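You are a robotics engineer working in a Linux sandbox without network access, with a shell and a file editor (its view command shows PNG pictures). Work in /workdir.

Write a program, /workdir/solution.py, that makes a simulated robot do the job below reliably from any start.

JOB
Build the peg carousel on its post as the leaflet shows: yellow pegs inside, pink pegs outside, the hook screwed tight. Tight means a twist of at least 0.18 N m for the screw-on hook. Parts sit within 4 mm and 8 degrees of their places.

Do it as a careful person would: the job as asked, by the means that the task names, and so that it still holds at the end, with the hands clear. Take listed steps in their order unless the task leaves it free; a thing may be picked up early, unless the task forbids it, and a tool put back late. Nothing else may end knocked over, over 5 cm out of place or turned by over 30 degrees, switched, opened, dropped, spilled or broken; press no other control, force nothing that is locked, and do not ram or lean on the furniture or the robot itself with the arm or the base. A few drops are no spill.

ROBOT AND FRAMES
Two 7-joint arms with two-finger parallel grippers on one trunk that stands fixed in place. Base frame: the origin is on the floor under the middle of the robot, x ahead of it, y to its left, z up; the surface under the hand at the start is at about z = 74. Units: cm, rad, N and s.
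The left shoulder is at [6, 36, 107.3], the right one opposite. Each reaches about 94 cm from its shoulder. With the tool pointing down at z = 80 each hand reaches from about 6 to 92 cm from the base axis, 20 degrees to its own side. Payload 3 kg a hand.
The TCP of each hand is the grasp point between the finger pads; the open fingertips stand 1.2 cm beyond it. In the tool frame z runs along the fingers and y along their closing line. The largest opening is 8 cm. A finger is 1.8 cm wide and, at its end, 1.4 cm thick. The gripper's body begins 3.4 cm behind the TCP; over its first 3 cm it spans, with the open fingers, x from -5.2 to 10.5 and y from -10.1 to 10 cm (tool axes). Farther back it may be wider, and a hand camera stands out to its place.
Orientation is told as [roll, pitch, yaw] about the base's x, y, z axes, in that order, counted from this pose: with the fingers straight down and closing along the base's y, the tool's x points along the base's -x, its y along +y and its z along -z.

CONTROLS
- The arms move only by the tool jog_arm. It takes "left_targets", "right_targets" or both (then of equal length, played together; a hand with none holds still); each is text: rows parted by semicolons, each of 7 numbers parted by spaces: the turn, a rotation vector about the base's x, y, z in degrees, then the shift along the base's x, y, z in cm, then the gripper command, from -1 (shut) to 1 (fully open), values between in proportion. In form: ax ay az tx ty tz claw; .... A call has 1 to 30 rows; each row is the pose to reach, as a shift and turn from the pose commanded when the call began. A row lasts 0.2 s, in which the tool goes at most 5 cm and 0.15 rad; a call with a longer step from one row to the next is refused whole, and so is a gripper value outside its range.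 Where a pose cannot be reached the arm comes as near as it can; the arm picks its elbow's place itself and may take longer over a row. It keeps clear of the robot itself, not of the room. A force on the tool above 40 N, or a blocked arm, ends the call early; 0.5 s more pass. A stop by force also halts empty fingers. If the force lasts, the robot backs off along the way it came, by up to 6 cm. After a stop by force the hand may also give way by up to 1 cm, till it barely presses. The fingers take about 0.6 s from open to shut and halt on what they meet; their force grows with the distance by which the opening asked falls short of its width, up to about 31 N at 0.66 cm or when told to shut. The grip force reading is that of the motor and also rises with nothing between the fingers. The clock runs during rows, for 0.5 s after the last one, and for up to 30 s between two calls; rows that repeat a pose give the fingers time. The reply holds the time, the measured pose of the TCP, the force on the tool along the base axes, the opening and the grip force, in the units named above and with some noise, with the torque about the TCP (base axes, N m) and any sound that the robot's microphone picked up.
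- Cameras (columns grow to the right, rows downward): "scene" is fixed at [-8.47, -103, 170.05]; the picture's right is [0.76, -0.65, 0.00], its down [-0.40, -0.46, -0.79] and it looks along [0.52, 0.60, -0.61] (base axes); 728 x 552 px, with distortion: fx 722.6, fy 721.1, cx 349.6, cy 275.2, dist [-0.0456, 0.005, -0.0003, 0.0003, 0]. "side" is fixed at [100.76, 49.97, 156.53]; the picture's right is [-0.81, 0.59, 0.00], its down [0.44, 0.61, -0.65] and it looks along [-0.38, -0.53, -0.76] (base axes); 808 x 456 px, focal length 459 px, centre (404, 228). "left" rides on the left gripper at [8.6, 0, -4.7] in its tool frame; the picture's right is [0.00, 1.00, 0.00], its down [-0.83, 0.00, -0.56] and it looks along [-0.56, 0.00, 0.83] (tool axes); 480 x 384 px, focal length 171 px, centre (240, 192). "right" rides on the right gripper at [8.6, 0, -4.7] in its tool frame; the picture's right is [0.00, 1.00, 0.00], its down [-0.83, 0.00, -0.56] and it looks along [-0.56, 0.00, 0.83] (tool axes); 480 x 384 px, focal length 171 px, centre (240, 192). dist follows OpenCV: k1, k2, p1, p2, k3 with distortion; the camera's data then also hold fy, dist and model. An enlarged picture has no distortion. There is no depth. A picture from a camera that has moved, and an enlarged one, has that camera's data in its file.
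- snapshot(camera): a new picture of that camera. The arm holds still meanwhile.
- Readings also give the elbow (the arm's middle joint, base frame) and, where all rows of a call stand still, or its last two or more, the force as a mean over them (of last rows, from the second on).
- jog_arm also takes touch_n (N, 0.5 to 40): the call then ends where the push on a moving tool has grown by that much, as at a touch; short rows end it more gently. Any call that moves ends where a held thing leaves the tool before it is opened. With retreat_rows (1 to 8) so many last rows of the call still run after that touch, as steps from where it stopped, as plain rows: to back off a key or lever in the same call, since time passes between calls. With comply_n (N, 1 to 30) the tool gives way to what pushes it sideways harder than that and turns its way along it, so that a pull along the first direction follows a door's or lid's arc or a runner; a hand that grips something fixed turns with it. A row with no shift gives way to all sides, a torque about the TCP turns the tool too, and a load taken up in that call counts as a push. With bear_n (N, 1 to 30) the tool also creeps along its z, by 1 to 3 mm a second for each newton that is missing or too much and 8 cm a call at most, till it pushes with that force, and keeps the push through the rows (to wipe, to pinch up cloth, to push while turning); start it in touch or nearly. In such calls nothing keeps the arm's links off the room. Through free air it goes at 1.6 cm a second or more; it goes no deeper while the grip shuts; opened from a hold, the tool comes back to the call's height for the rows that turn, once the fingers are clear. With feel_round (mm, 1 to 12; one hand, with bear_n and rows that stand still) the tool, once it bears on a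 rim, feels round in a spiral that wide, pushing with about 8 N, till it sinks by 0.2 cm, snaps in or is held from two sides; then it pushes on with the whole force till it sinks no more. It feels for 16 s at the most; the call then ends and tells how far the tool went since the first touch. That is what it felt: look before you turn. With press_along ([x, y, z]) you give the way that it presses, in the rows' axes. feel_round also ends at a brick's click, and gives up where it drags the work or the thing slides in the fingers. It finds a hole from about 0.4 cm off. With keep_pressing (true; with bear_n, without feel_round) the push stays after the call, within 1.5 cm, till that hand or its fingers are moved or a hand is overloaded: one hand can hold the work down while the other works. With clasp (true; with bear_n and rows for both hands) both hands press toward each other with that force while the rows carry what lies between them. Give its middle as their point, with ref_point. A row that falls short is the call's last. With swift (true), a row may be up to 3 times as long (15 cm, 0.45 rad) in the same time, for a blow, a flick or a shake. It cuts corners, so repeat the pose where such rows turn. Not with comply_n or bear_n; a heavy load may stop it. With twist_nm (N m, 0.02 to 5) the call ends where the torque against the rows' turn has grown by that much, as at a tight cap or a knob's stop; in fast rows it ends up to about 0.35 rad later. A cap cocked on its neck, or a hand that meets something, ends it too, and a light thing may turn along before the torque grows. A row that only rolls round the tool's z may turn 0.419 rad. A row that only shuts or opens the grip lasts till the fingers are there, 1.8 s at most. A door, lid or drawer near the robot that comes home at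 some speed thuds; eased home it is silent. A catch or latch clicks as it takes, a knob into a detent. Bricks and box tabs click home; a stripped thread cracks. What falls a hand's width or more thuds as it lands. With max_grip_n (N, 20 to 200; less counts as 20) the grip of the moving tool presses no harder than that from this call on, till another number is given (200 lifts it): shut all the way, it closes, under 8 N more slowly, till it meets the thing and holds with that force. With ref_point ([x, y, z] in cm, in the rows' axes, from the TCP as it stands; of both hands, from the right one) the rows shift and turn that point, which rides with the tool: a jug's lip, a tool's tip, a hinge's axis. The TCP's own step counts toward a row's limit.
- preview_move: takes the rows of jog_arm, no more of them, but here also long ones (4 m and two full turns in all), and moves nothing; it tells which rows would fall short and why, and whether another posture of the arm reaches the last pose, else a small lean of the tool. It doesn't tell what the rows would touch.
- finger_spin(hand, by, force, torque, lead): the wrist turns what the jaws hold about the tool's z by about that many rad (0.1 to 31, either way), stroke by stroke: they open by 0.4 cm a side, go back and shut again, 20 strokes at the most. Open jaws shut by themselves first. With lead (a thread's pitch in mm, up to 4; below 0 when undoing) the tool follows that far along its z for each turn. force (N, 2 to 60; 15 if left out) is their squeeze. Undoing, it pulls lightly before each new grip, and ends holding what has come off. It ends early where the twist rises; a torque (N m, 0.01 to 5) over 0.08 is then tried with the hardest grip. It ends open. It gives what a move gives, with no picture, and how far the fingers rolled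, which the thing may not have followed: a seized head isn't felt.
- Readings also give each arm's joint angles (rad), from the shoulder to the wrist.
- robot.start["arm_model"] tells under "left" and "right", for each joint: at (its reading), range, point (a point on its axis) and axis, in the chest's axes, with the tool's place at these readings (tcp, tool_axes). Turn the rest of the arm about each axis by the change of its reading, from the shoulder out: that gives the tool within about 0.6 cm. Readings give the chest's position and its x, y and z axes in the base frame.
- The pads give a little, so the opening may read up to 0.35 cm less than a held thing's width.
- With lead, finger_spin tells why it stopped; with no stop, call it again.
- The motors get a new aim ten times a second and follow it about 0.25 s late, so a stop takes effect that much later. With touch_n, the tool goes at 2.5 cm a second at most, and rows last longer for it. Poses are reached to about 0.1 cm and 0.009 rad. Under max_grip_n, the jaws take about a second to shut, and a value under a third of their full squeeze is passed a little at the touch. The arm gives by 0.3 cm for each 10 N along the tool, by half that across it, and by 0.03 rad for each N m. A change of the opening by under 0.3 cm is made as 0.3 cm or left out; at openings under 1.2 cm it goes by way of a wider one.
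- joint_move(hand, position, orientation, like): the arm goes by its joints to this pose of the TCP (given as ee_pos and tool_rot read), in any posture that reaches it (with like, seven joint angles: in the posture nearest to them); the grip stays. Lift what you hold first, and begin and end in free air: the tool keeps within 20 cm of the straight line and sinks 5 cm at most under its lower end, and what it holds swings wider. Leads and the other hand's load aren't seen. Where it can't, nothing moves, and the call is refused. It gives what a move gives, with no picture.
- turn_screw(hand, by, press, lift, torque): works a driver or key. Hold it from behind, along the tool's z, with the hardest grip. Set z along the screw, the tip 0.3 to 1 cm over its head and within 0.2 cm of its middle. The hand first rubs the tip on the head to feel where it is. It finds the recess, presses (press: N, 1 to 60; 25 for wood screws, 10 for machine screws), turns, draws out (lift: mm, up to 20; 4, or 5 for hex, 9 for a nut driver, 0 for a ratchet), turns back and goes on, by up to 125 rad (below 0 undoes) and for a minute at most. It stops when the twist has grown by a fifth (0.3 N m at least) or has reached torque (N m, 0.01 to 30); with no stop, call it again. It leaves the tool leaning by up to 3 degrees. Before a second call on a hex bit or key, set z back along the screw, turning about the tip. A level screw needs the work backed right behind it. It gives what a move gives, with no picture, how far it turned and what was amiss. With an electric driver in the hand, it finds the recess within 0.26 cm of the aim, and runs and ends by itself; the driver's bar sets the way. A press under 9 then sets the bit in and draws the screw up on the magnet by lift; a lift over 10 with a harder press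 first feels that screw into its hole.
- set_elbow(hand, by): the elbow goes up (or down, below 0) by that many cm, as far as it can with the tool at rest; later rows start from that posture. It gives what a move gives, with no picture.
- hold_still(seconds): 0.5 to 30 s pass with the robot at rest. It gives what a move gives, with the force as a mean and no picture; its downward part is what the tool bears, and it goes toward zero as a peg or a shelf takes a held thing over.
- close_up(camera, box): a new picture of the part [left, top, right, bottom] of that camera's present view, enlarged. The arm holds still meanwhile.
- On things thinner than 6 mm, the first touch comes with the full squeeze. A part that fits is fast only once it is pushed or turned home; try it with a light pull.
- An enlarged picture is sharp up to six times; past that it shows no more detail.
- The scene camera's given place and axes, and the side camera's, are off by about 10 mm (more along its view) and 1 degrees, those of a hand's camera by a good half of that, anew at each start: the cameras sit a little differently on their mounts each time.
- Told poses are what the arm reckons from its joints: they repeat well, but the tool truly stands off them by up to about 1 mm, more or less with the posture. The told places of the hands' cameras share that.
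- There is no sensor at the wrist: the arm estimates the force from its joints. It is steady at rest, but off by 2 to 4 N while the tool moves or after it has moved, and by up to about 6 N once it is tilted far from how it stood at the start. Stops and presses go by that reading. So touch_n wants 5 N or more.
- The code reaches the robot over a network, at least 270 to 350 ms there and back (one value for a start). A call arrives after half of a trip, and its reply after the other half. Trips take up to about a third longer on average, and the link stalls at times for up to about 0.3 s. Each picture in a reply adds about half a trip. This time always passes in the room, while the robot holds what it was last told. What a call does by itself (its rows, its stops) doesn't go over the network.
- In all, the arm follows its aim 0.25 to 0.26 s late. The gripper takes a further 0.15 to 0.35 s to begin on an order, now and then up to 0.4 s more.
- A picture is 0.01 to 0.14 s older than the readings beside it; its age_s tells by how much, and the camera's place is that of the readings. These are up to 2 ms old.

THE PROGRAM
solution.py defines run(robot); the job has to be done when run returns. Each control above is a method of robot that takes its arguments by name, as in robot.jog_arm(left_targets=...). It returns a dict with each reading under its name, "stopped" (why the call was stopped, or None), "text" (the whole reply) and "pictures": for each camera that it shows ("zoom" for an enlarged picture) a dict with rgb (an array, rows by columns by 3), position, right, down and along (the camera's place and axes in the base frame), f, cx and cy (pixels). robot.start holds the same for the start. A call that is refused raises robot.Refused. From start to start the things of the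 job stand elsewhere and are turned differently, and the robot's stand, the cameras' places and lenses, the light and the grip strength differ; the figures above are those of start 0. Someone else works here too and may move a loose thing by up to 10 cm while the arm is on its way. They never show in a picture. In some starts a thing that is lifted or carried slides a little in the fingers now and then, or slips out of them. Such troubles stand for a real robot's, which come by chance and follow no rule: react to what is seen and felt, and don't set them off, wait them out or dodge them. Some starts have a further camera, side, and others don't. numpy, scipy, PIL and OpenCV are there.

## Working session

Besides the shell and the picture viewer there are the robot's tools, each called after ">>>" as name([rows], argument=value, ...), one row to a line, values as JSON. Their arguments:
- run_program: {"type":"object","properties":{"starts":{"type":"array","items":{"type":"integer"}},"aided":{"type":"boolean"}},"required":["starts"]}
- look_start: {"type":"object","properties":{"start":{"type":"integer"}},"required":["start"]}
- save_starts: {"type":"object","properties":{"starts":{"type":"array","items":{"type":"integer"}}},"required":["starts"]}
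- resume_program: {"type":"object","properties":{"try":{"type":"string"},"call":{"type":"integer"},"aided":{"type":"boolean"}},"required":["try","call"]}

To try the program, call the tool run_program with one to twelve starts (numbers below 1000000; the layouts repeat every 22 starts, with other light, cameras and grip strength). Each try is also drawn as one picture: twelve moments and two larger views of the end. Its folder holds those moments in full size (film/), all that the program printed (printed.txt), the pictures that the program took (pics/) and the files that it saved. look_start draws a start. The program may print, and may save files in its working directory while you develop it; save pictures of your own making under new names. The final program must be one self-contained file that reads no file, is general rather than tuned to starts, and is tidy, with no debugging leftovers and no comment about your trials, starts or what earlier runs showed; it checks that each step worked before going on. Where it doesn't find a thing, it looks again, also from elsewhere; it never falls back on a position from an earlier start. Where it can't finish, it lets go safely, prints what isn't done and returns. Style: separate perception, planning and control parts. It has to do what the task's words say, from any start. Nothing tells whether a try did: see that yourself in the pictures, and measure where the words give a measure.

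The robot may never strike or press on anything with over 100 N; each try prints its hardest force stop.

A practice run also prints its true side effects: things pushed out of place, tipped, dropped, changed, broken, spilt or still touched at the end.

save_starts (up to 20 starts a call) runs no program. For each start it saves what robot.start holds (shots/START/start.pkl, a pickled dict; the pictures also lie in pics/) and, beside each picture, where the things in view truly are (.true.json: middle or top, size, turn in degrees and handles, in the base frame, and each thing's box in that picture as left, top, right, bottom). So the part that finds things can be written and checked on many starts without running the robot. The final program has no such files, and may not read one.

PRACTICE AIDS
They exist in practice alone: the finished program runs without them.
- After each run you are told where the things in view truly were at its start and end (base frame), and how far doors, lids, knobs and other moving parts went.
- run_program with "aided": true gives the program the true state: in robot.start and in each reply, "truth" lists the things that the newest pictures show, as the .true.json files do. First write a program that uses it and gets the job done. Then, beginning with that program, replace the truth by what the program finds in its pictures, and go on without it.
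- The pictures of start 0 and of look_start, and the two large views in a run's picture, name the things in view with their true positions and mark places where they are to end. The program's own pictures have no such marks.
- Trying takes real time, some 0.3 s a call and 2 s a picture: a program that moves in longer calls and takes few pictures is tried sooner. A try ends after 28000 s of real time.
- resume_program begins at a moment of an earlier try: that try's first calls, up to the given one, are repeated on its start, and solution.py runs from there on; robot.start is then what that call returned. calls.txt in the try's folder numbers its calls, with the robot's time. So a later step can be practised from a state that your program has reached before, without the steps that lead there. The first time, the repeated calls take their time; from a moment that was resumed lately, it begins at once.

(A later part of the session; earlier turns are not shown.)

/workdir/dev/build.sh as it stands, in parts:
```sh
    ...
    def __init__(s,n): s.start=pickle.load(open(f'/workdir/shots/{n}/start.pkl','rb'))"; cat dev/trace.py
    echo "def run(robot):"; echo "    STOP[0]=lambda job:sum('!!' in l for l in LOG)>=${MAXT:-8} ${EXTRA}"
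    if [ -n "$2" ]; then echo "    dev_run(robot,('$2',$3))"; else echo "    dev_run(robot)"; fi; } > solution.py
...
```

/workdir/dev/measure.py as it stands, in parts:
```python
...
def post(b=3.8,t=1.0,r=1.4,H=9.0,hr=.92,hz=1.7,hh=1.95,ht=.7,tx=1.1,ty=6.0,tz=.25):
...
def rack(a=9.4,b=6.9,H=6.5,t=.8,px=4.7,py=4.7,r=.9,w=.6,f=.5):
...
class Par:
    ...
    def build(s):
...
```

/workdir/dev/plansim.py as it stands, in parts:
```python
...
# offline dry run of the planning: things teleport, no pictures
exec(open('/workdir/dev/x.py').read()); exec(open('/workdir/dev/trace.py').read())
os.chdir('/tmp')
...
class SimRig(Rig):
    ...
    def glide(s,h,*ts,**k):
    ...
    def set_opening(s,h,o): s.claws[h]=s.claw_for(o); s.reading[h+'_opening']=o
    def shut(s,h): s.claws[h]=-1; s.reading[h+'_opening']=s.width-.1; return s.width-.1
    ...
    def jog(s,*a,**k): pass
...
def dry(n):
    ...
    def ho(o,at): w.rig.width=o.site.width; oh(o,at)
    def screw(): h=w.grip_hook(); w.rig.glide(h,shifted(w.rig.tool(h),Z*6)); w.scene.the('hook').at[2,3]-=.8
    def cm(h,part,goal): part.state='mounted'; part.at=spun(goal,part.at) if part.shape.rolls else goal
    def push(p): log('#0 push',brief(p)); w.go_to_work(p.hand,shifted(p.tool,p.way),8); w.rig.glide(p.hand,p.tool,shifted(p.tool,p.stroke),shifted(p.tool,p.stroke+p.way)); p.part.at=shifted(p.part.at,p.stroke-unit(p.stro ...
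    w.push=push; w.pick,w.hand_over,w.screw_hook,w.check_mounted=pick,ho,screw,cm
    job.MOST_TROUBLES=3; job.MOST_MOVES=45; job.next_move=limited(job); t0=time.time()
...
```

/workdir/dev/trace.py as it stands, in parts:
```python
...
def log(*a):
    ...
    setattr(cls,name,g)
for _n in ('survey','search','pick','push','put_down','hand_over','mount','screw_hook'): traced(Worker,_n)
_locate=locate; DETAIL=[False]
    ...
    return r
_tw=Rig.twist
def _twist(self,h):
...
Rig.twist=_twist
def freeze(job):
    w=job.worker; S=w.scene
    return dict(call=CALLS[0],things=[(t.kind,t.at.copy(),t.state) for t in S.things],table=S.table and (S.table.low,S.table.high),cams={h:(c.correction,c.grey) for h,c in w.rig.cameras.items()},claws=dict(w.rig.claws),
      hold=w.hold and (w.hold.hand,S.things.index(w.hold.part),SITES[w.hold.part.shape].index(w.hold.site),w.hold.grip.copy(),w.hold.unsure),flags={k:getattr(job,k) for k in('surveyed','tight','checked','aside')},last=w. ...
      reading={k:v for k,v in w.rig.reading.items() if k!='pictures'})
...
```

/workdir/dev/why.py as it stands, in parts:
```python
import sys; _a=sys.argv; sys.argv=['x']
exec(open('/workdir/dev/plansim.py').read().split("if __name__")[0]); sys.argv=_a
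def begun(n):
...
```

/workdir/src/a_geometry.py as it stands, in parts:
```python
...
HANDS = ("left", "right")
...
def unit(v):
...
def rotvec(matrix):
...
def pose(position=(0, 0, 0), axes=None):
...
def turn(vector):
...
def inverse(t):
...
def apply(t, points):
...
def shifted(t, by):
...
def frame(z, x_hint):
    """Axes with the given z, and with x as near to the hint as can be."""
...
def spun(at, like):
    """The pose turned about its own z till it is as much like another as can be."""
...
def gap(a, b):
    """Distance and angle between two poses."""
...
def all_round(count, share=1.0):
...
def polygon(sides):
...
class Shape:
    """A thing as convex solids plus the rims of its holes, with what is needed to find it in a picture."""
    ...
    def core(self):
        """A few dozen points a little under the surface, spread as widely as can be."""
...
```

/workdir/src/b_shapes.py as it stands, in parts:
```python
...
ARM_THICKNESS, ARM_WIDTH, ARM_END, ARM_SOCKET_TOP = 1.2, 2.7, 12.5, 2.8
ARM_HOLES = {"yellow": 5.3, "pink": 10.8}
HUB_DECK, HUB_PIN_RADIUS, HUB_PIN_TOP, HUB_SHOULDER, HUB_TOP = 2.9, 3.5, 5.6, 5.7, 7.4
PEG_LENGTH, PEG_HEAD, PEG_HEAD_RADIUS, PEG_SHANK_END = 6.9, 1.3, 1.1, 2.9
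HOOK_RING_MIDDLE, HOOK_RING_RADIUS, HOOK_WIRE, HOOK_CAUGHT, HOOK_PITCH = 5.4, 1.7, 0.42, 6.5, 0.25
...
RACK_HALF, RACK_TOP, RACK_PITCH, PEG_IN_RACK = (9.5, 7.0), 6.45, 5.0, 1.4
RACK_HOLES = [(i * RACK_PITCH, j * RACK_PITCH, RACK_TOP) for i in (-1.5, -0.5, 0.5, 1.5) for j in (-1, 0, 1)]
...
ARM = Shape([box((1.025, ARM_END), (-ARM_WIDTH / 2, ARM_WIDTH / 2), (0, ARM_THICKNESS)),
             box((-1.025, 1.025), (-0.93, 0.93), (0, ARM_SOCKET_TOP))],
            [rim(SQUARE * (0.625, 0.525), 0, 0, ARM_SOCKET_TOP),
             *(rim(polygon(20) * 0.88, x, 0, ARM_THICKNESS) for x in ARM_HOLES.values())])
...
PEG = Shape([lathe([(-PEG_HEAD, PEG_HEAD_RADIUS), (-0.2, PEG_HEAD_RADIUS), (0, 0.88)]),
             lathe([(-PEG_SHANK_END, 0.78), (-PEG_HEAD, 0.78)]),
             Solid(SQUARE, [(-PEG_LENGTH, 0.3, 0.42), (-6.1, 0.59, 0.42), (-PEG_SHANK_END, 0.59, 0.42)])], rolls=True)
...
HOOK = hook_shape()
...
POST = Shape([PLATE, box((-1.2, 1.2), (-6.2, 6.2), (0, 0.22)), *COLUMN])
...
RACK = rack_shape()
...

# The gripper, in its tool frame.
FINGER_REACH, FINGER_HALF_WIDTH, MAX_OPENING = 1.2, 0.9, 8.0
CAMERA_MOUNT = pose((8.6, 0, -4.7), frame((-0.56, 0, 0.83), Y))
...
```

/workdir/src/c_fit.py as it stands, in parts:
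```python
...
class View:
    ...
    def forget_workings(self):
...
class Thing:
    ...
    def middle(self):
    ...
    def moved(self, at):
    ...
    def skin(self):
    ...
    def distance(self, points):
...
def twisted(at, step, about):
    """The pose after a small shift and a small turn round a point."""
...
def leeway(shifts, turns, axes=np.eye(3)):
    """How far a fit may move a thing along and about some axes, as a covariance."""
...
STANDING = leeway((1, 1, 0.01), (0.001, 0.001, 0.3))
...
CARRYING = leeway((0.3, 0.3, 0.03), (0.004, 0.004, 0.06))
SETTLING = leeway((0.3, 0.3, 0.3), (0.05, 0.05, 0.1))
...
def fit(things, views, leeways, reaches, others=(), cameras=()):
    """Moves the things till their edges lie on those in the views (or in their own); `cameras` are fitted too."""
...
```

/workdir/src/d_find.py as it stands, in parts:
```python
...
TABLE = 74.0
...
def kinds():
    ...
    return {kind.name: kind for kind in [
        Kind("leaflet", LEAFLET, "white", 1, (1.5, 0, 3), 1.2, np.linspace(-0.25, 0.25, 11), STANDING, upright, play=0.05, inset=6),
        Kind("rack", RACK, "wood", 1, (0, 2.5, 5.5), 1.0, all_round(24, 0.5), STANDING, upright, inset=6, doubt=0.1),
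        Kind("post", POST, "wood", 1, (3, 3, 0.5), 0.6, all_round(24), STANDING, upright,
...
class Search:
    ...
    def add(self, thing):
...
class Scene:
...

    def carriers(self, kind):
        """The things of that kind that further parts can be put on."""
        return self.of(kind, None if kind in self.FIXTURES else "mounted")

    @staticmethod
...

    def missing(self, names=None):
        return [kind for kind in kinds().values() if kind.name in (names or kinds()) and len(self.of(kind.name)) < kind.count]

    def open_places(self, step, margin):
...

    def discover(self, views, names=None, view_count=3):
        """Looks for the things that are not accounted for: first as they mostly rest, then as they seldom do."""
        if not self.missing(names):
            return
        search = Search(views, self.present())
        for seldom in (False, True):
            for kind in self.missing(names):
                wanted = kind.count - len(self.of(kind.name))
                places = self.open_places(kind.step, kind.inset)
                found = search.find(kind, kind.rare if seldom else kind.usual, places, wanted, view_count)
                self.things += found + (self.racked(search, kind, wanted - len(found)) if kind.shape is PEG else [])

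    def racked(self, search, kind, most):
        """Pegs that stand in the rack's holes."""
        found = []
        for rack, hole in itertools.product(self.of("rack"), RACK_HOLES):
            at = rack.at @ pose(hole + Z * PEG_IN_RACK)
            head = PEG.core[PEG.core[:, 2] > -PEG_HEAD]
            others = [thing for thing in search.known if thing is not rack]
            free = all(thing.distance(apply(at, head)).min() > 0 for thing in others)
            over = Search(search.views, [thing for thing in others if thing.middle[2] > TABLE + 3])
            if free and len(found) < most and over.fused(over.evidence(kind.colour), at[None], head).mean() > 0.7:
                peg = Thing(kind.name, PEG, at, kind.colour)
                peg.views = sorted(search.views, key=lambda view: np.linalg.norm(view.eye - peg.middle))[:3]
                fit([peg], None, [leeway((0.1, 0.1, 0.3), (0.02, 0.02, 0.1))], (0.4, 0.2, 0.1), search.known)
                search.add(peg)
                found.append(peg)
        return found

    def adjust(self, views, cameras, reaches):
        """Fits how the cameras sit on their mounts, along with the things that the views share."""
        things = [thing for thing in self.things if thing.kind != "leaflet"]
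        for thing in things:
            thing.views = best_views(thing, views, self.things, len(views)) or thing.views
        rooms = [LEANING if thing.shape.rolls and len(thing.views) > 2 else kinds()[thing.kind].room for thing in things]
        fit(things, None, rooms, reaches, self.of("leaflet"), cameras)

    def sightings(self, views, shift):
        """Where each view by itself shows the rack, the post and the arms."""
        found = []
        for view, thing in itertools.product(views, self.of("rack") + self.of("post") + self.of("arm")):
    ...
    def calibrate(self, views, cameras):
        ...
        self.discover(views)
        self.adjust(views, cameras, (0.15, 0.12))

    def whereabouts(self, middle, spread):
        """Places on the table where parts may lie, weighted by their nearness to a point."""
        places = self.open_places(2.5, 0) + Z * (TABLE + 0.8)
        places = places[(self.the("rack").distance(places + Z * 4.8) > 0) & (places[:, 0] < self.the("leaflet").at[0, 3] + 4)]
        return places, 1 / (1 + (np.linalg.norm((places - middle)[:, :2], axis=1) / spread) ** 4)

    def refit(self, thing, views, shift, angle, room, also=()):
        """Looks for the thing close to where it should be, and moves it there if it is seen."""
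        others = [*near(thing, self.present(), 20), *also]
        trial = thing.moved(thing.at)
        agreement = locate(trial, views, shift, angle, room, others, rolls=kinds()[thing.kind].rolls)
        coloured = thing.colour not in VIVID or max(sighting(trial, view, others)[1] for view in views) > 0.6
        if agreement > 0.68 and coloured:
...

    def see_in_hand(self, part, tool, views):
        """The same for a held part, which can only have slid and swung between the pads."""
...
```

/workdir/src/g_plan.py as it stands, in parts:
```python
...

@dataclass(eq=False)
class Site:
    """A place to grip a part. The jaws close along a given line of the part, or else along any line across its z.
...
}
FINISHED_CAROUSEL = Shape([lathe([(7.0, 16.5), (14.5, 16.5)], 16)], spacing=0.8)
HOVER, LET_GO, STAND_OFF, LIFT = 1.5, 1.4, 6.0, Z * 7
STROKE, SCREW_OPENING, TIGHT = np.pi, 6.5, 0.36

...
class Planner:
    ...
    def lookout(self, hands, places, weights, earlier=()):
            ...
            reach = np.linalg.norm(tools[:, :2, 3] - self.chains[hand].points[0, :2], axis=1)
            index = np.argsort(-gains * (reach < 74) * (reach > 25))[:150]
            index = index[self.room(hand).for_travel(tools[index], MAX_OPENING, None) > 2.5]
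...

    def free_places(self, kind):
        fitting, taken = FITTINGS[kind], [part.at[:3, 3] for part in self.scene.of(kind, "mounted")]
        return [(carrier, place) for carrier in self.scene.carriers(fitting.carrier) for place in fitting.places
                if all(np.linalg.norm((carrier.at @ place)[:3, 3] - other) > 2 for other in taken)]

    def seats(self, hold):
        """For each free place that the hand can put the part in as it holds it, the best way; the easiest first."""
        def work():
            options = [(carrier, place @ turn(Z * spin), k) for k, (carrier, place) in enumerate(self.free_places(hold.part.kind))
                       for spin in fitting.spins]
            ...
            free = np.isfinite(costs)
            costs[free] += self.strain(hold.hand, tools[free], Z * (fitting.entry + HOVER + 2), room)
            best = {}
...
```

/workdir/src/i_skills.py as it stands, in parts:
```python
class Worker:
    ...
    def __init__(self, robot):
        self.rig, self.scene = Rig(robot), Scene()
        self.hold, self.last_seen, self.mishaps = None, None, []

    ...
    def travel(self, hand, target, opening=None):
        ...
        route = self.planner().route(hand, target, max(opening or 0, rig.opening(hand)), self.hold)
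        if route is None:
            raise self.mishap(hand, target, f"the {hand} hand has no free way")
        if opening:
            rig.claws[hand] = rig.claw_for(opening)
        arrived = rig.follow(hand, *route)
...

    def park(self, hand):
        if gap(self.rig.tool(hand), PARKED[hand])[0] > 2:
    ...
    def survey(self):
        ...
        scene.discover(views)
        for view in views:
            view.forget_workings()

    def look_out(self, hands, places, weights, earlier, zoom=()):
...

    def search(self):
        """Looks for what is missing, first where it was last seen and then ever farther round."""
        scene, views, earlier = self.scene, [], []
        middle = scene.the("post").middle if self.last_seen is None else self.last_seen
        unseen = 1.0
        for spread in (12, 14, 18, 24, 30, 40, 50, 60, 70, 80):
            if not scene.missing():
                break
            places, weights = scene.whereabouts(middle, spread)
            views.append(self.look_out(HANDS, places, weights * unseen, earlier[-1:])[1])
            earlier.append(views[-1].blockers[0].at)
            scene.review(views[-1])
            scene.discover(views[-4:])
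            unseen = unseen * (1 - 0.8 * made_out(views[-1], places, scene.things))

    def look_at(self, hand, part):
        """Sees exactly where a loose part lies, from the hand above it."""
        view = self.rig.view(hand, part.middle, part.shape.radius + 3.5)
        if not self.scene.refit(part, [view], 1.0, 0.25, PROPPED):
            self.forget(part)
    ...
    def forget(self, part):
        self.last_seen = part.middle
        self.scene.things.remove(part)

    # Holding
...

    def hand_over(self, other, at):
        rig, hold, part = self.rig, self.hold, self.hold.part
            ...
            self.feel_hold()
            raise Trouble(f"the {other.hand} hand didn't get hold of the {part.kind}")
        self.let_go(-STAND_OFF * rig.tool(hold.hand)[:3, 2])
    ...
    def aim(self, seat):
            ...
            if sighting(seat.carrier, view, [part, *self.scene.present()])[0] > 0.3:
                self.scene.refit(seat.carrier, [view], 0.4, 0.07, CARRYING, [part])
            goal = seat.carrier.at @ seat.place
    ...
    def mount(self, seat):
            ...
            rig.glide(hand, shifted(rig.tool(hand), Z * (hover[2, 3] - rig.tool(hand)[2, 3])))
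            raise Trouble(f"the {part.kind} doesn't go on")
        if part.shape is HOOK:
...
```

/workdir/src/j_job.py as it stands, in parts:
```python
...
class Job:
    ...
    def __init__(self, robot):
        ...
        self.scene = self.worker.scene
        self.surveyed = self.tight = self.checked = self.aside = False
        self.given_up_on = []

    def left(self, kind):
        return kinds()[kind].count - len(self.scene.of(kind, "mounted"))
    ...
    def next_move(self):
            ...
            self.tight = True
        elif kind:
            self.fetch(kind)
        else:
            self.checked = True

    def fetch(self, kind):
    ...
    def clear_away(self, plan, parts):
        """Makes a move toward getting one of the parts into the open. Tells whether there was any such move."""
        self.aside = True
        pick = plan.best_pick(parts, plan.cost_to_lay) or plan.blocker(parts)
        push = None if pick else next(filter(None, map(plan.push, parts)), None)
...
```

```bash
cd /workdir; pkill -f plansim; pkill -f "for n in"; sleep 0.5; pkill -f plansim; cp -r src backup/src_d; python - <<'E'
import re
def sub(f,a,b,n=1):
    s=open('src/'+f).read(); assert s.count(a)>=1,(f,a); assert n!=1 or s.count(a)==1,(f,a,s.count(a)); open('src/'+f,'w').write(s.replace(a,b))
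# move the fittings to the shapes
g=open('src/g_plan.py').read()
i,j=g.index('@dataclass\nclass Fitting'),g.index('FINISHED_CAROUSEL =')
block=g[i:j]; open('src/g_plan.py','w').write((g[:i].rstrip('\n')+'\n'+g[j:]))
sub('b_shapes.py','# The gripper, in its tool frame.','\n'+block+'\n# The gripper, in its tool frame.')
sub('g_plan.py','''    def free_places(self, kind):
        fitting, taken = FITTINGS[kind], [part.at[:3, 3] for part in self.scene.of(kind, "mounted")]
        return [(carrier, place) for carrier in self.scene.carriers(fitting.carrier) for place in fitting.places
                if all(np.linalg.norm((carrier.at @ place)[:3, 3] - other) > 2 for other in taken)]

''','')
sub('g_plan.py','self.free_places(','self.scene.free_places(',0)
sub('g_plan.py','Z * (fitting.entry + HOVER + 2), room)','Z * (fitting.entry + HOVER + 6), room)')
sub('g_plan.py','(reach < 74) * (reach > 25)','(reach < 78) * (reach > 25)')
sub('g_plan.py','STROKE, SCREW_OPENING, TIGHT = np.pi, 6.5, 0.36','STROKE, SCREW_OPENING, TIGHT = np.pi, 6.5, 0.31')
sub('d_find.py','''    def carriers(self, kind):
        """The things of that kind that further parts can be put on."""
        return self.of(kind, None if kind in self.FIXTURES else "mounted")
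''','''    def free_places(self, kind):
        """The places on the carousel so far that wait for a part of that kind, each as its carrier and a pose on that."""
        fitting, taken = FITTINGS[kind], [part.at[:3, 3] for part in self.of(kind, "mounted")]
        carriers = self.of(fitting.carrier, None if fitting.carrier in self.FIXTURES else "mounted")
        return [(carrier, place) for carrier in carriers for place in fitting.places
                if all(np.linalg.norm((carrier.at @ place)[:3, 3] - other) > 2 for other in taken)]
''')
d=open('src/d_find.py').read()
i,j=d.index('    def discover('),d.index('    def adjust(')
d=d[:i]+'''    def discover(self, views, names=None, view_count=3):
        """Looks for the things that are not accounted for: first as they mostly rest, then as they seldom do."""
        if not self.missing(names):
            return
        search = Search(views, self.present())
        for seldom in (False, True):
            for kind in self.missing(names):
                places = self.open_places(kind.step, kind.inset)
                self.things += search.find(kind, kind.rare if seldom else kind.usual, places, self.lack(kind), view_count)
                if kind.shape is PEG and not seldom:
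                    self.find_pegs_in_holes(search, kind)

    def find_pegs_in_holes(self, search, kind):
        """In the rack, or in the carousel's arms."""
        holes = [(rack, rack.at @ pose(hole + Z * PEG_IN_RACK), "loose") for rack in self.of("rack") for hole in RACK_HOLES]
        holes += [(arm, arm.at @ place, "mounted" if name == kind.name else "loose")
                  for name in ("yellow peg", "pink peg") for arm, place in self.free_places(name)]
        head = PEG.core[PEG.core[:, 2] > -PEG_HEAD]
        standing = [thing for thing in search.known if thing.shape is not RACK and thing.shape is not ARM]
        over = Search(search.views, [thing for thing in standing if thing.middle[2] > TABLE + 3]) if self.lack(kind) else None
        for carrier, at, state in holes:
            free = all(thing.distance(apply(at, head)).min() > 0 for thing in search.known if thing is not carrier)
            if free and self.lack(kind) and over.fused(over.evidence(kind.colour), at[None], head).mean() > 0.7:
                peg = Thing(kind.name, PEG, at, kind.colour, state=state)
                peg.views = best_views(peg, search.views, [], 3) or search.views[-1:]
                fit([peg], None, [leeway((0.1, 0.1, 0.3), (0.02, 0.02, 0.1))], (0.4, 0.2, 0.1), search.known)
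                if edge_agreement(peg, peg.views, search.known, 0.12) > 0.55:
                    search.add(peg)
                    self.things.append(peg)

    def discover_aloft(self, views):
        """Looks for missing parts in their places on the carousel, and on top of its arms and of the rack."""
        for kind in self.missing([name for name in FITTINGS if kinds()[name].shape is not PEG]):
            for carrier, place in self.free_places(kind.name):
                tries = [Thing(kind.name, kind.shape, carrier.at @ place @ turn(Z * spin), kind.colour, state="mounted")
                         for spin in (all_round(12) if kind.shape.rolls else [0])]
                homed = (part for part in tries if self.lack(kind)
                         and self.sits_home(part, part.at, best_views(part, views, self.present(), 2)))
                self.things += itertools.islice(homed, 1)
        for shelves, height in ((self.of("rack"), RACK_TOP), (self.of("arm", "mounted"), ARM_THICKNESS)):
            for kind in self.missing(FITTINGS) if shelves else ():
                top = np.mean([shelf.at[2, 3] for shelf in shelves]) + height
                places = self.table.places(kind.step, 0)
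                places = places[np.min([shelf.distance(places + Z * top) for shelf in shelves], axis=0) < 2.5]
                search = Search(views, [thing for thing in self.present() if thing not in shelves and thing.shape is not POST])
                rests = [shifted(rest, Z * (top - TABLE)) for rest in kind.usual]
                self.things += search.find(kind, rests, places, self.lack(kind), 3)

'''+d[j:]
open('src/d_find.py','w').write(d)
sub('d_find.py','''    def missing(self, names=None):
        return [kind for kind in kinds().values() if kind.name in (names or kinds()) and len(self.of(kind.name)) < kind.count]
''','''    def lack(self, kind):
        return kind.count - len(self.of(kind.name))

    def missing(self, names=None):
        return [kind for kind in kinds().values() if self.lack(kind) > 0 and (names is None or kind.name in names)]
''')
sub('d_find.py','''        places = self.open_places(2.5, 0) + Z * (TABLE + 0.8)
        places = places[(self.the("rack").distance(places + Z * 4.8) > 0) & (places[:, 0] < self.the("leaflet").at[0, 3] + 4)]
        return places, 1 / (1 + (np.linalg.norm((places - middle)[:, :2], axis=1) / spread) ** 4)
''','''        rack, places = self.the("rack"), self.open_places(2.5, 0) + Z * (TABLE + 0.8)
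        places = places[(rack.distance(places + Z * 4.8) > 1.5) & (places[:, 0] < self.the("leaflet").at[0, 3] + 4)]
        ways = polygon(40)
        along_rack = ways / np.abs(ways / np.add(RACK_HALF, 1)).max(1, keepdims=True)
        places = np.vstack([places, apply(rack.at, np.column_stack([along_rack, np.full(len(ways), 0.8)]))])
        return places, 1 / (1 + (np.linalg.norm((places - middle)[:, :2], axis=1) / spread) ** 4)

    def suspicion(self, views, places):
        """From 0 to 1, whether a missing part may lie at each place, for all that the views show."""
        search = Search(views, self.present())
        colours = search.evidence(*{kind.colour for kind in self.missing()})
        shown = search.fused(colours, pose()[None], places)[0] if views else 0.5
        return shown * (np.min([thing.distance(places) for thing in self.present()], axis=0) > 0.3)
''')
sub('d_find.py','''        agreement = locate(trial, views, shift, angle, room, others, rolls=kinds()[thing.kind].rolls)
        coloured =''','''        agreement = locate(trial, views, shift, angle, room, others, rolls=kinds()[thing.kind].rolls * thing.shape.rolls)
        coloured =''')
sub('d_find.py','''    def see_in_hand(''','''    def sits_home(self, part, goal, views):
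        """Whether the views show the part in its place. It is looked for there, and where it was thought to be."""
        home = spun(goal, part.at) if part.shape.rolls else goal
        for trial in (part.moved(part.at), part.moved(home)) if views else ():
            if self.refit(trial, views, 0.4, 0.1, SETTLING, without=part):
                part.at, part.views = trial.at, views
                far, angle = gap(spun(part.at, home) if part.shape.rolls else part.at, home)
                if far < 0.55 and angle < 0.14:
                    return True
        return False

    def twist_on_post(self):
        """By what angle the arms' ends stand anticlockwise of their places, on average."""
        hub = self.the("post").at @ FITTINGS["hub"].places[0]
        ends = np.array([apply(inverse(hub) @ arm.at, X * ARM_HOLES["pink"]) for arm in self.of("arm", "mounted")])
        return np.angle(((ends[:, 0] + 1j * ends[:, 1]) ** 6).sum()) / 6

    def see_in_hand(''')
sub('d_find.py','''    def refit(self, thing, views, shift, angle, room, also=()):
        """Looks for the thing close to where it should be, and moves it there if it is seen."""
        others = [*near(thing, self.present(), 20), *also]''','''    def refit(self, thing, views, shift, angle, room, also=(), without=None):
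        """Looks for the thing close to where it should be, and moves it there if it is seen."""
        others = [other for other in (*near(thing, self.present(), 20), *also) if other is not without]''')
sub('d_find.py','STANDING, upright,\n             coloured=Shape(','STANDING, upright, rolls=(np.pi / 2,),\n             coloured=Shape(')
E
grep -n "rolls" src/d_find.py | head -20
```

```text
33:    rolls: tuple = ()
60:               rare=[*propped, resting(PEG, Z)], rolls=(0.8, 1.57, 2.35))
64:        Kind("post", POST, "wood", 1, (3, 3, 0.5), 0.6, all_round(24), STANDING, upright, rolls=(np.pi / 2,),
167:        agreement = locate(thing, thing.views, 1.3 * kind.step, kind.play, kind.room, others, rolls=kind.rolls)
168:        if kind.shape.rolls and len(thing.views) > 1:
285:                         for spin in (all_round(12) if kind.shape.rolls else [0])]
303:        rooms = [LEANING if thing.shape.rolls and len(thing.views) > 2 else kinds()[thing.kind].room for thing in things]
347:        agreement = locate(trial, views, shift, angle, room, others, rolls=kinds()[thing.kind].rolls * thing.shape.rolls)
355:        home = spun(goal, part.at) if part.shape.rolls else goal
359:                far, angle = gap(spun(part.at, home) if part.shape.rolls else part.at, home)
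373:        agreement = locate(trial, views, 1.8, 0.4, room, pivot=tool @ turn(X * np.pi / 2), rolls=kinds()[part.kind].rolls)
```

```bash
cd /workdir; cat > dev/sub.py <<'E'
def sub(f,a,b,n=1):
    f='/workdir/src/'+f; s=open(f).read(); assert s.count(a)>=1,(f,a); assert n!=1 or s.count(a)==1,(f,a,s.count(a)); open(f,'w').write(s.replace(a,b))
def between(f,a,b,new):
    f='/workdir/src/'+f; s=open(f).read(); assert s.count(a)==1,(f,a,s.count(a)); i=s.index(a); j=len(s) if b is None else s.index(b,i+1); open(f,'w').write(s[:i]+new+s[j:])
E
python - <<'E'
exec(open('/workdir/dev/sub.py').read())
sub('d_find.py','''        self.adjust(views, cameras, (0.15, 0.12))
''','''        post = self.the("post")
        locate(post, post.views[:3], 0.15, 0.02, STANDING, near(post, self.things, 10), rolls=kinds()["post"].rolls)
        self.adjust(views, cameras, (0.15, 0.12))
''')
sub('i_skills.py','self.hold, self.last_seen, self.mishaps = None, None, []','self.hold, self.last_seen, self.mishaps, self.searched = None, None, [], []')
sub('i_skills.py','''        if route is None:
            raise self.mishap(hand, target, f"the {hand} hand has no free way")
''','''        if route is None:
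            self.draw_back(hand)
            raise self.mishap(hand, target, f"the {hand} hand has no free way")
''')
sub('i_skills.py','''    def park(self, hand):''','''    def draw_back(self, hand):
        """Feels its way a little up and toward the shoulder, if the hand is down among the things."""
        tool = self.rig.tool(hand)
        homeward = unit(self.rig.chains[hand].points[0] - tool[:3, 3])
        if tool[2, 3] < TABLE + 28:
            self.rig.glide(hand, shifted(tool, 4 * unit(Z - tool[:3, 2] + 0.5 * homeward)), touch_n=8)

    def park(self, hand):''')
sub('i_skills.py','''        for view in views:
            view.forget_workings()
''','''        self.searched = views
''')
between('i_skills.py','    def search(self):','    def look_at(','''    def search(self):
        """Looks for what is missing, first where it was last seen and then ever farther round."""
        scene, views, earlier = self.scene, self.searched, []
        middle = scene.the("post").middle if self.last_seen is None else self.last_seen
        unseen = 1.0
        for spread in (12, 14, 18, 24, 30, 40, 50, 60, 70, 80) if not views else (80,) * 8:
            places, weights = scene.whereabouts(middle, spread)
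            weights = weights * unseen * (0.001 + scene.suspicion(views, places) ** 2)
            views.append(self.look_out(HANDS, places, weights, earlier)[1])
            del earlier[:-1]
            scene.review(views[-1])
            scene.discover(views[-4:])
            scene.discover_aloft(views[-2:])
            if not scene.missing():
                break
            unseen = unseen * (1 - 0.8 * made_out(views[-1], places, scene.things))
        views.clear()

''')
sub('i_skills.py','''        self.last_seen = part.middle
        self.scene.things.remove(part)
''','''        self.last_seen, self.searched = part.middle, []
        self.scene.things.remove(part)
''')
sub('i_skills.py','''            raise Trouble(f"the {other.hand} hand didn't get hold of the {part.kind}")''','''            raise self.mishap(other.hand, target, f"the {other.hand} hand didn't get hold of the {part.kind}")''')
sub('i_skills.py','''    def hand_over(self, other, at):''','''    def lower_and_let_go(self):
        """Takes the held part straight down till it meets something, and leaves it there."""
        hand, height = self.hold.hand, self.carried().skin()[:, 2].min() - TABLE
        self.rig.glide(hand, shifted(self.rig.tool(hand), -Z * height), touch_n=6)
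        self.let_go(Z * 12)

    def hand_over(self, other, at):''')
sub('i_skills.py','self.scene.refit(seat.carrier, [view], 0.4, 0.07, CARRYING, [part])','self.scene.refit(seat.carrier, [view], 0.55, 0.08, CARRYING, [part])')
between('i_skills.py','''            raise Trouble(f"the {part.kind} doesn't go on")''',None,'''            raise self.mishap(hand, seat.tool, f"the {part.kind} doesn't go on")
        if part.shape is HOOK:
            self.stroke(hand, STROKE, bear_n=4)
        self.let_go(Z * 5)
        self.check_mounted(part, seat.carrier.at @ seat.place, rig.view(hand, part.middle, part.shape.radius + 2))

    def check_mounted(self, part, goal, view):
        """By this picture, or else by one from elsewhere. A part that isn't home is looked for anew."""
        if not self.scene.sits_home(part, goal, [view]):
            other = self.close_look(part, 0, part.shape.radius + 2, [view.blockers[0].at])
            if not self.scene.sits_home(part, goal, [other]):
                self.forget(part)
                raise Trouble(f"the {part.kind} isn't seen in its place")
        part.state = "mounted"

    def arm_views(self):
        """Goes round the carousel, and gives each of its arms with an enlarged picture of it."""
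        unseen, earlier = self.scene.of("arm", "mounted"), []
        while unseen and len(earlier) < 7:
            holes = [apply(arm.at, [(x, 0, ARM_SOCKET_TOP) for x in ARM_HOLES.values()]) for arm in unseen]
            hand, whole = self.look_out(HANDS, np.vstack(holes), np.ones(2 * len(holes)), earlier)
            for arm, places in list(zip(unseen, holes)):
                if made_out(whole, places, self.scene.things).min() > 0.5 - 0.06 * len(earlier):
                    unseen.remove(arm)
                    yield arm, self.rig.view(hand, arm.middle, 8)
        if unseen:
            raise Trouble("not all arms of the carousel can be seen")

    def inspect(self):
        """Sees how the arms stand now that the hook holds them, and that the pegs so far hang in them."""
        scene, doubtful = self.scene, []
        hub = scene.the("hub")
        for arm, view in self.arm_views():
            level = pose((*arm.at[:2, 3], hub.at[2, 3] + HUB_DECK), frame(hub.at[:3, 2], arm.at[:3, 0]))
            trial = arm.moved(level)
            if not scene.refit(trial, [view], 0.55, 0.08, CARRYING, without=arm):
                doubtful.append((arm, level, view))
            arm.at = trial.at
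            for kind in ("yellow peg", "pink peg"):
                goal = arm.at @ FITTINGS[kind].places[0]
                doubtful += [(peg, goal, view) for peg in scene.of(kind, "mounted")
                             if gap(peg.at, goal)[0] < 2.5 and not scene.sits_home(peg, goal, [view])]
        for part, goal, view in doubtful:
            self.check_mounted(part, goal, view)

    # Screwing

    def round_post(self, hand, angle, swing, lead=0.0):
        """Poses that turn the tool clockwise about the hub's axis, and sink it by `lead` for each whole turn."""
        axis, tool = self.scene.the("hub").at[:3, 3], self.rig.tool(hand)
        angles = np.linspace(0, angle, 2 + int(abs(angle) / swing))[1:]
        return [shifted(twisted(tool, np.r_[0, 0, 0, -Z * a], axis), -Z * lead * a / (2 * np.pi)) for a in angles]

    def stroke(self, hand, angle, swing=0.13, **options):
        rows = self.rig.rows(hand, self.round_post(hand, angle, swing, HOOK_PITCH))
        self.rig.jog(hand, rows, **options)

    def see_hook(self, hand):
        hook = self.scene.the("hook")
        if not self.scene.refit(hook, [self.rig.view(hand, hook.middle, 6)], 0.3, 0.3, SETTLING):
            self.forget(hook)
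            raise Trouble("the hook isn't seen in its place")

    def reach_for_hook(self):
        """Puts the open fingers round the top of the mounted hook, with a whole stroke ahead. Gives the hand."""
        rig, hook = self.rig, self.scene.the("hook")
        options = self.planner().screwing_grips(hook)
        if not options:
            raise Trouble("no hand can turn the hook")
        hand, tool = options[0]
        self.go_to_work(hand, shifted(tool, Z * 5), SCREW_OPENING)
        self.see_hook(hand)
        tools = [at for _, at in self.planner().screwing_grips(hook, [hand]) if gap(at, tool)[1] < 1]
        tool = tools[0] if tools else tool
        rig.glide(hand, shifted(tool, Z * 5))
        if not rig.glide(hand, tool, touch_n=8):
            rig.glide(hand, shifted(tool, Z * 5))
            raise self.mishap(hand, tool, "the fingers met the hook")
        return hand

    def leave_hook(self, hand):
        self.rig.set_opening(hand, SCREW_OPENING)
        self.rig.glide(hand, shifted(self.rig.tool(hand), Z * 6))
        self.see_hook(hand)

    def grip_ring(self, hand):
        if not 0.4 < self.rig.shut(hand) < 1.5:
            self.leave_hook(hand)
            raise Trouble("the fingers missed the hook's ring")

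    def twist_held(self, hand):
        """How much the twist on the wrist drops as the fingers open; the reading's drift is the same both times."""
        held = self.rig.twist(hand)
        self.rig.set_opening(hand, 2.5)
        return held - self.rig.twist(hand)

    def half_turn(self, hand):
        """Turns the hook by one stroke, in small steps where the twist is up. Gives the angle, and whether it is tight."""
        rig, hook = self.rig, self.scene.the("hook")
        turned = twist = 0.0
        while turned < STROKE - 0.03 and twist < TIGHT:
            self.grip_ring(hand)
            before = rig.tool(hand)
            self.stroke(hand, min(0.045 if twist > 0.07 else STROKE / 2, STROKE - turned), 0.06, twist_nm=0.22)
            turned += max(-rotvec(rig.tool(hand)[:3, :3] @ before[:3, :3].T)[2], 0.02)
            hook.at = rig.tool(hand) @ inverse(before) @ hook.at
            twist = self.twist_held(hand)
        return turned, twist >= TIGHT

    def screw_hook(self):
        """Turns the hook half a turn at a time till it is well tight, and sees that it has come down on the arms."""
        rig, hand = self.rig, self.reach_for_hook()
        start = rig.tool(hand)
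        for _ in range(12):
            turned, tight = self.half_turn(hand)
            if tight:
                break
            rig.set_opening(hand, SCREW_OPENING)
            lowered = shifted(start, Z * (rig.tool(hand)[2, 3] - start[2, 3]))
            rig.glide(hand, *self.round_post(hand, -turned / 2, 0.13), lowered)
        self.leave_hook(hand)
        if not tight or self.scene.the("hook").at[2, 3] - self.scene.the("hub").at[2, 3] > HUB_SHOULDER + 0.35:
            raise Trouble("the hook isn't screwed down")

    def turn_carousel(self, angle):
        """By the hook, clockwise, within the play that the hub has on the post."""
        hand = self.reach_for_hook()
        self.grip_ring(hand)
        self.stroke(hand, angle, 0.02)
        for part in (thing for thing in self.scene.things if thing.state == "mounted"):
            part.at = twisted(part.at, np.r_[0, 0, 0, -Z * angle], self.scene.the("hub").at[:3, 3])
        self.leave_hook(hand)

    def true_up(self):
        """Checks the carousel, and sets it in the middle of its play on the post."""
        self.inspect()
        for _ in range(2):
            twist = self.scene.twist_on_post()
            if abs(twist) < 0.017:
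                break
            self.turn_carousel(np.clip(twist, -0.06, 0.06))
            self.inspect()
''')
between('j_job.py','        self.surveyed = self.tight','    def left(','''        self.surveyed = self.tight = self.trued = self.checked = self.aside = False
        self.given_up_on = []

''')
sub('j_job.py','''        elif kind:
            self.fetch(kind)
        else:
            self.checked = True
''','''        elif self.tight and not self.trued:
            self.trued = True
            worker.true_up()
        elif kind:
            self.fetch(kind)
        else:
            worker.true_up()
            self.checked = True
''')
between('j_job.py','        self.aside = True\n        for _ in range(4):','def run(','''        worker, self.aside = self.worker, True
        for attempt in range(6):
            try:
                if worker.hold and attempt < 3:
                    self.go_on(worker.hold)
                elif worker.hold:
                    worker.lower_and_let_go()
                else:
                    for hand in sorted(HANDS, key=lambda hand: -gap(worker.rig.tool(hand), PARKED[hand])[0]):
                        worker.park(hand)
                    return
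            except Trouble as trouble:
                print(f"While winding up: {trouble}.")


''')
E
sed -i "s/('surveyed','tight','checked','aside')/('surveyed','tight','trued','checked','aside')/; s/'mount','screw_hook'): traced/'mount','screw_hook','inspect','turn_carousel'): traced/" dev/trace.py
python - <<'E'
s=open('/workdir/dev/trace.py').read()
i,j=s.index('_tw=Rig.twist'),s.index('def freeze')
s=s[:i]+'''_tw=Worker.twist_held
def _twist(self,h):
    o=self.rig.opening(h); r=_tw(self,h); log('      twist %.2f yaw %.0f z %.2f open %.2f'%(r,np.degrees(self.rig.reading[h+'_tool_rot'][2]),self.rig.tool(h)[2,3],o)); return r
Worker.twist_held=_twist
_top=Scene.twist_on_post
def _top2(self):
    r=_top(self); hub=self.the("post").at@FITTINGS["hub"].places[0]
    log('      twist_on_post %.1f'%np.degrees(r),[round(float(np.degrees(np.angle(complex(*apply(inverse(hub)@a.at,X*10.8)[:2])**6))/6),1) for a in self.of('arm')]); return r
Scene.twist_on_post=_top2
'''+s[j:]
open('/workdir/dev/trace.py','w').write(s)
s=open('/workdir/dev/plansim.py').read()
s=s.replace('w.grip_hook()','w.reach_for_hook()').replace("def cm(h,part,goal)","def cm(part,goal,view)").replace("w.push=push;","w.true_up=lambda:None; w.push=push;")
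open('/workdir/dev/plansim.py','w').write(s)
E
grep -n "forget_workings" src/*.py; dev/build.sh dev; (for n in 4 12 1 0 2 5 6 7 8; do timeout 500 python dev/plansim.py $n; done > /tmp/psA.txt 2>&1 &); (for n in 9 11 13 14 16 17 18 21; do timeout 500 python dev/plansim.py $n; done > /tmp/psB.txt 2>&1 &); sleep 570; cat /tmp/psA.txt /tmp/psB.txt
```

```text
src/c_fit.py:113:    def forget_workings(self):
2908 solution.py
4 undone [] picks 30 downs 10 overs 14 pushes 1 unreach 0 real 269 []
0 undone [] picks 33 downs 13 overs 13 pushes 0 unreach 0 real 188 []
2 undone ['1 x yellow peg to mount', '6 x pink peg to mount', 'the last check'] picks 20 downs 7 overs 6 pushes 0 unreach 0 real 89 ['no yellow peg is in sight.']
5 undone [] picks 29 downs 9 overs 14 pushes 1 unreach 0 real 210 []
9 undone [] picks 25 downs 5 overs 14 pushes 1 unreach 0 real 280 []
11 undone [] picks 32 downs 12 overs 14 pushes 0 unreach 0 real 251 []
```

```bash
cd /workdir; ps aux | grep -E "plansim|for n" | grep -v grep | cut -c1-200; cat /tmp/psA.txt | tr -d '\000' | cut -c1-220; echo; cat /tmp/psB.txt | cut -c1-220
```

```text
agent    22286  0.0  0.0   7696  3284 ?        S    10:43   0:00 timeout 500 python dev/plansim.py 18
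agent    22290  0.0  0.0   7696  3272 ?        S    10:47   0:00 timeout 500 python dev/plansim.py 2
agent    22292  0.0  0.0   7696  3276 ?        S    10:47   0:00 timeout 600 python dev/plansim.py 9
4 undone [] picks 30 downs 10 overs 14 pushes 1 unreach 0 real 269 []
0 undone [] picks 33 downs 13 overs 13 pushes 0 unreach 0 real 209 []
0 undone [] picks 33 downs 13 overs 13 pushes 0 unreach 0 real 188 []
2 undone ['1 x yellow peg to mount', '6 x pink peg to mount', 'the last check'] picks 20 downs 7 overs 6 pushes 0 unreach 0 real 89 ['no yellow peg is in sight.']
5 undone [] picks 29 downs 9 overs 14 pushes 1 unreach 0 real 210 []
6 undone [] picks 31 downs 11 overs 13 pushes 1 unreach 0 real 247 []
7 undone [] picks 32 downs 12 overs 13 pushes 0 unreach 0 real 191 []

9 undone [] picks 25 downs 5 overs 14 pushes 1 unreach 0 real 280 []
11 undone [] picks 32 downs 12 overs 14 pushes 0 unreach 0 real 251 []
13 undone [] picks 30 downs 10 overs 13 pushes 0 unreach 0 real 192 []
14 undone [] picks 29 downs 9 overs 13 pushes 1 unreach 0 real 205 []
16 undone ['1 x yellow peg to mount', '6 x pink peg to mount', 'the last check'] picks 21 downs 8 overs 6 pushes 0 unreach 0 real 111 ['no yellow peg is in sight.']
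17 undone [] picks 29 downs 9 overs 13 pushes 0 unreach 0 real 186 []
```

```bash
cd /workdir; for p in $(pgrep -f "timeout .* python dev/plansim"); do kill $(ps -o ppid= -p $p) $p 2>/dev/null; done; sleep 1; pkill -f plansim.py; sleep 1; ps aux | grep plansim | grep -v grep | wc -l
python - <<'E'
exec(open('/workdir/dev/sub.py').read())
sub('i_skills.py','''        self.searched = views
''','''        self.searched = views
        for view in views:
            view.forget_workings()
''')
E
dev/build.sh dev
```

```text
0
2910 solution.py
```

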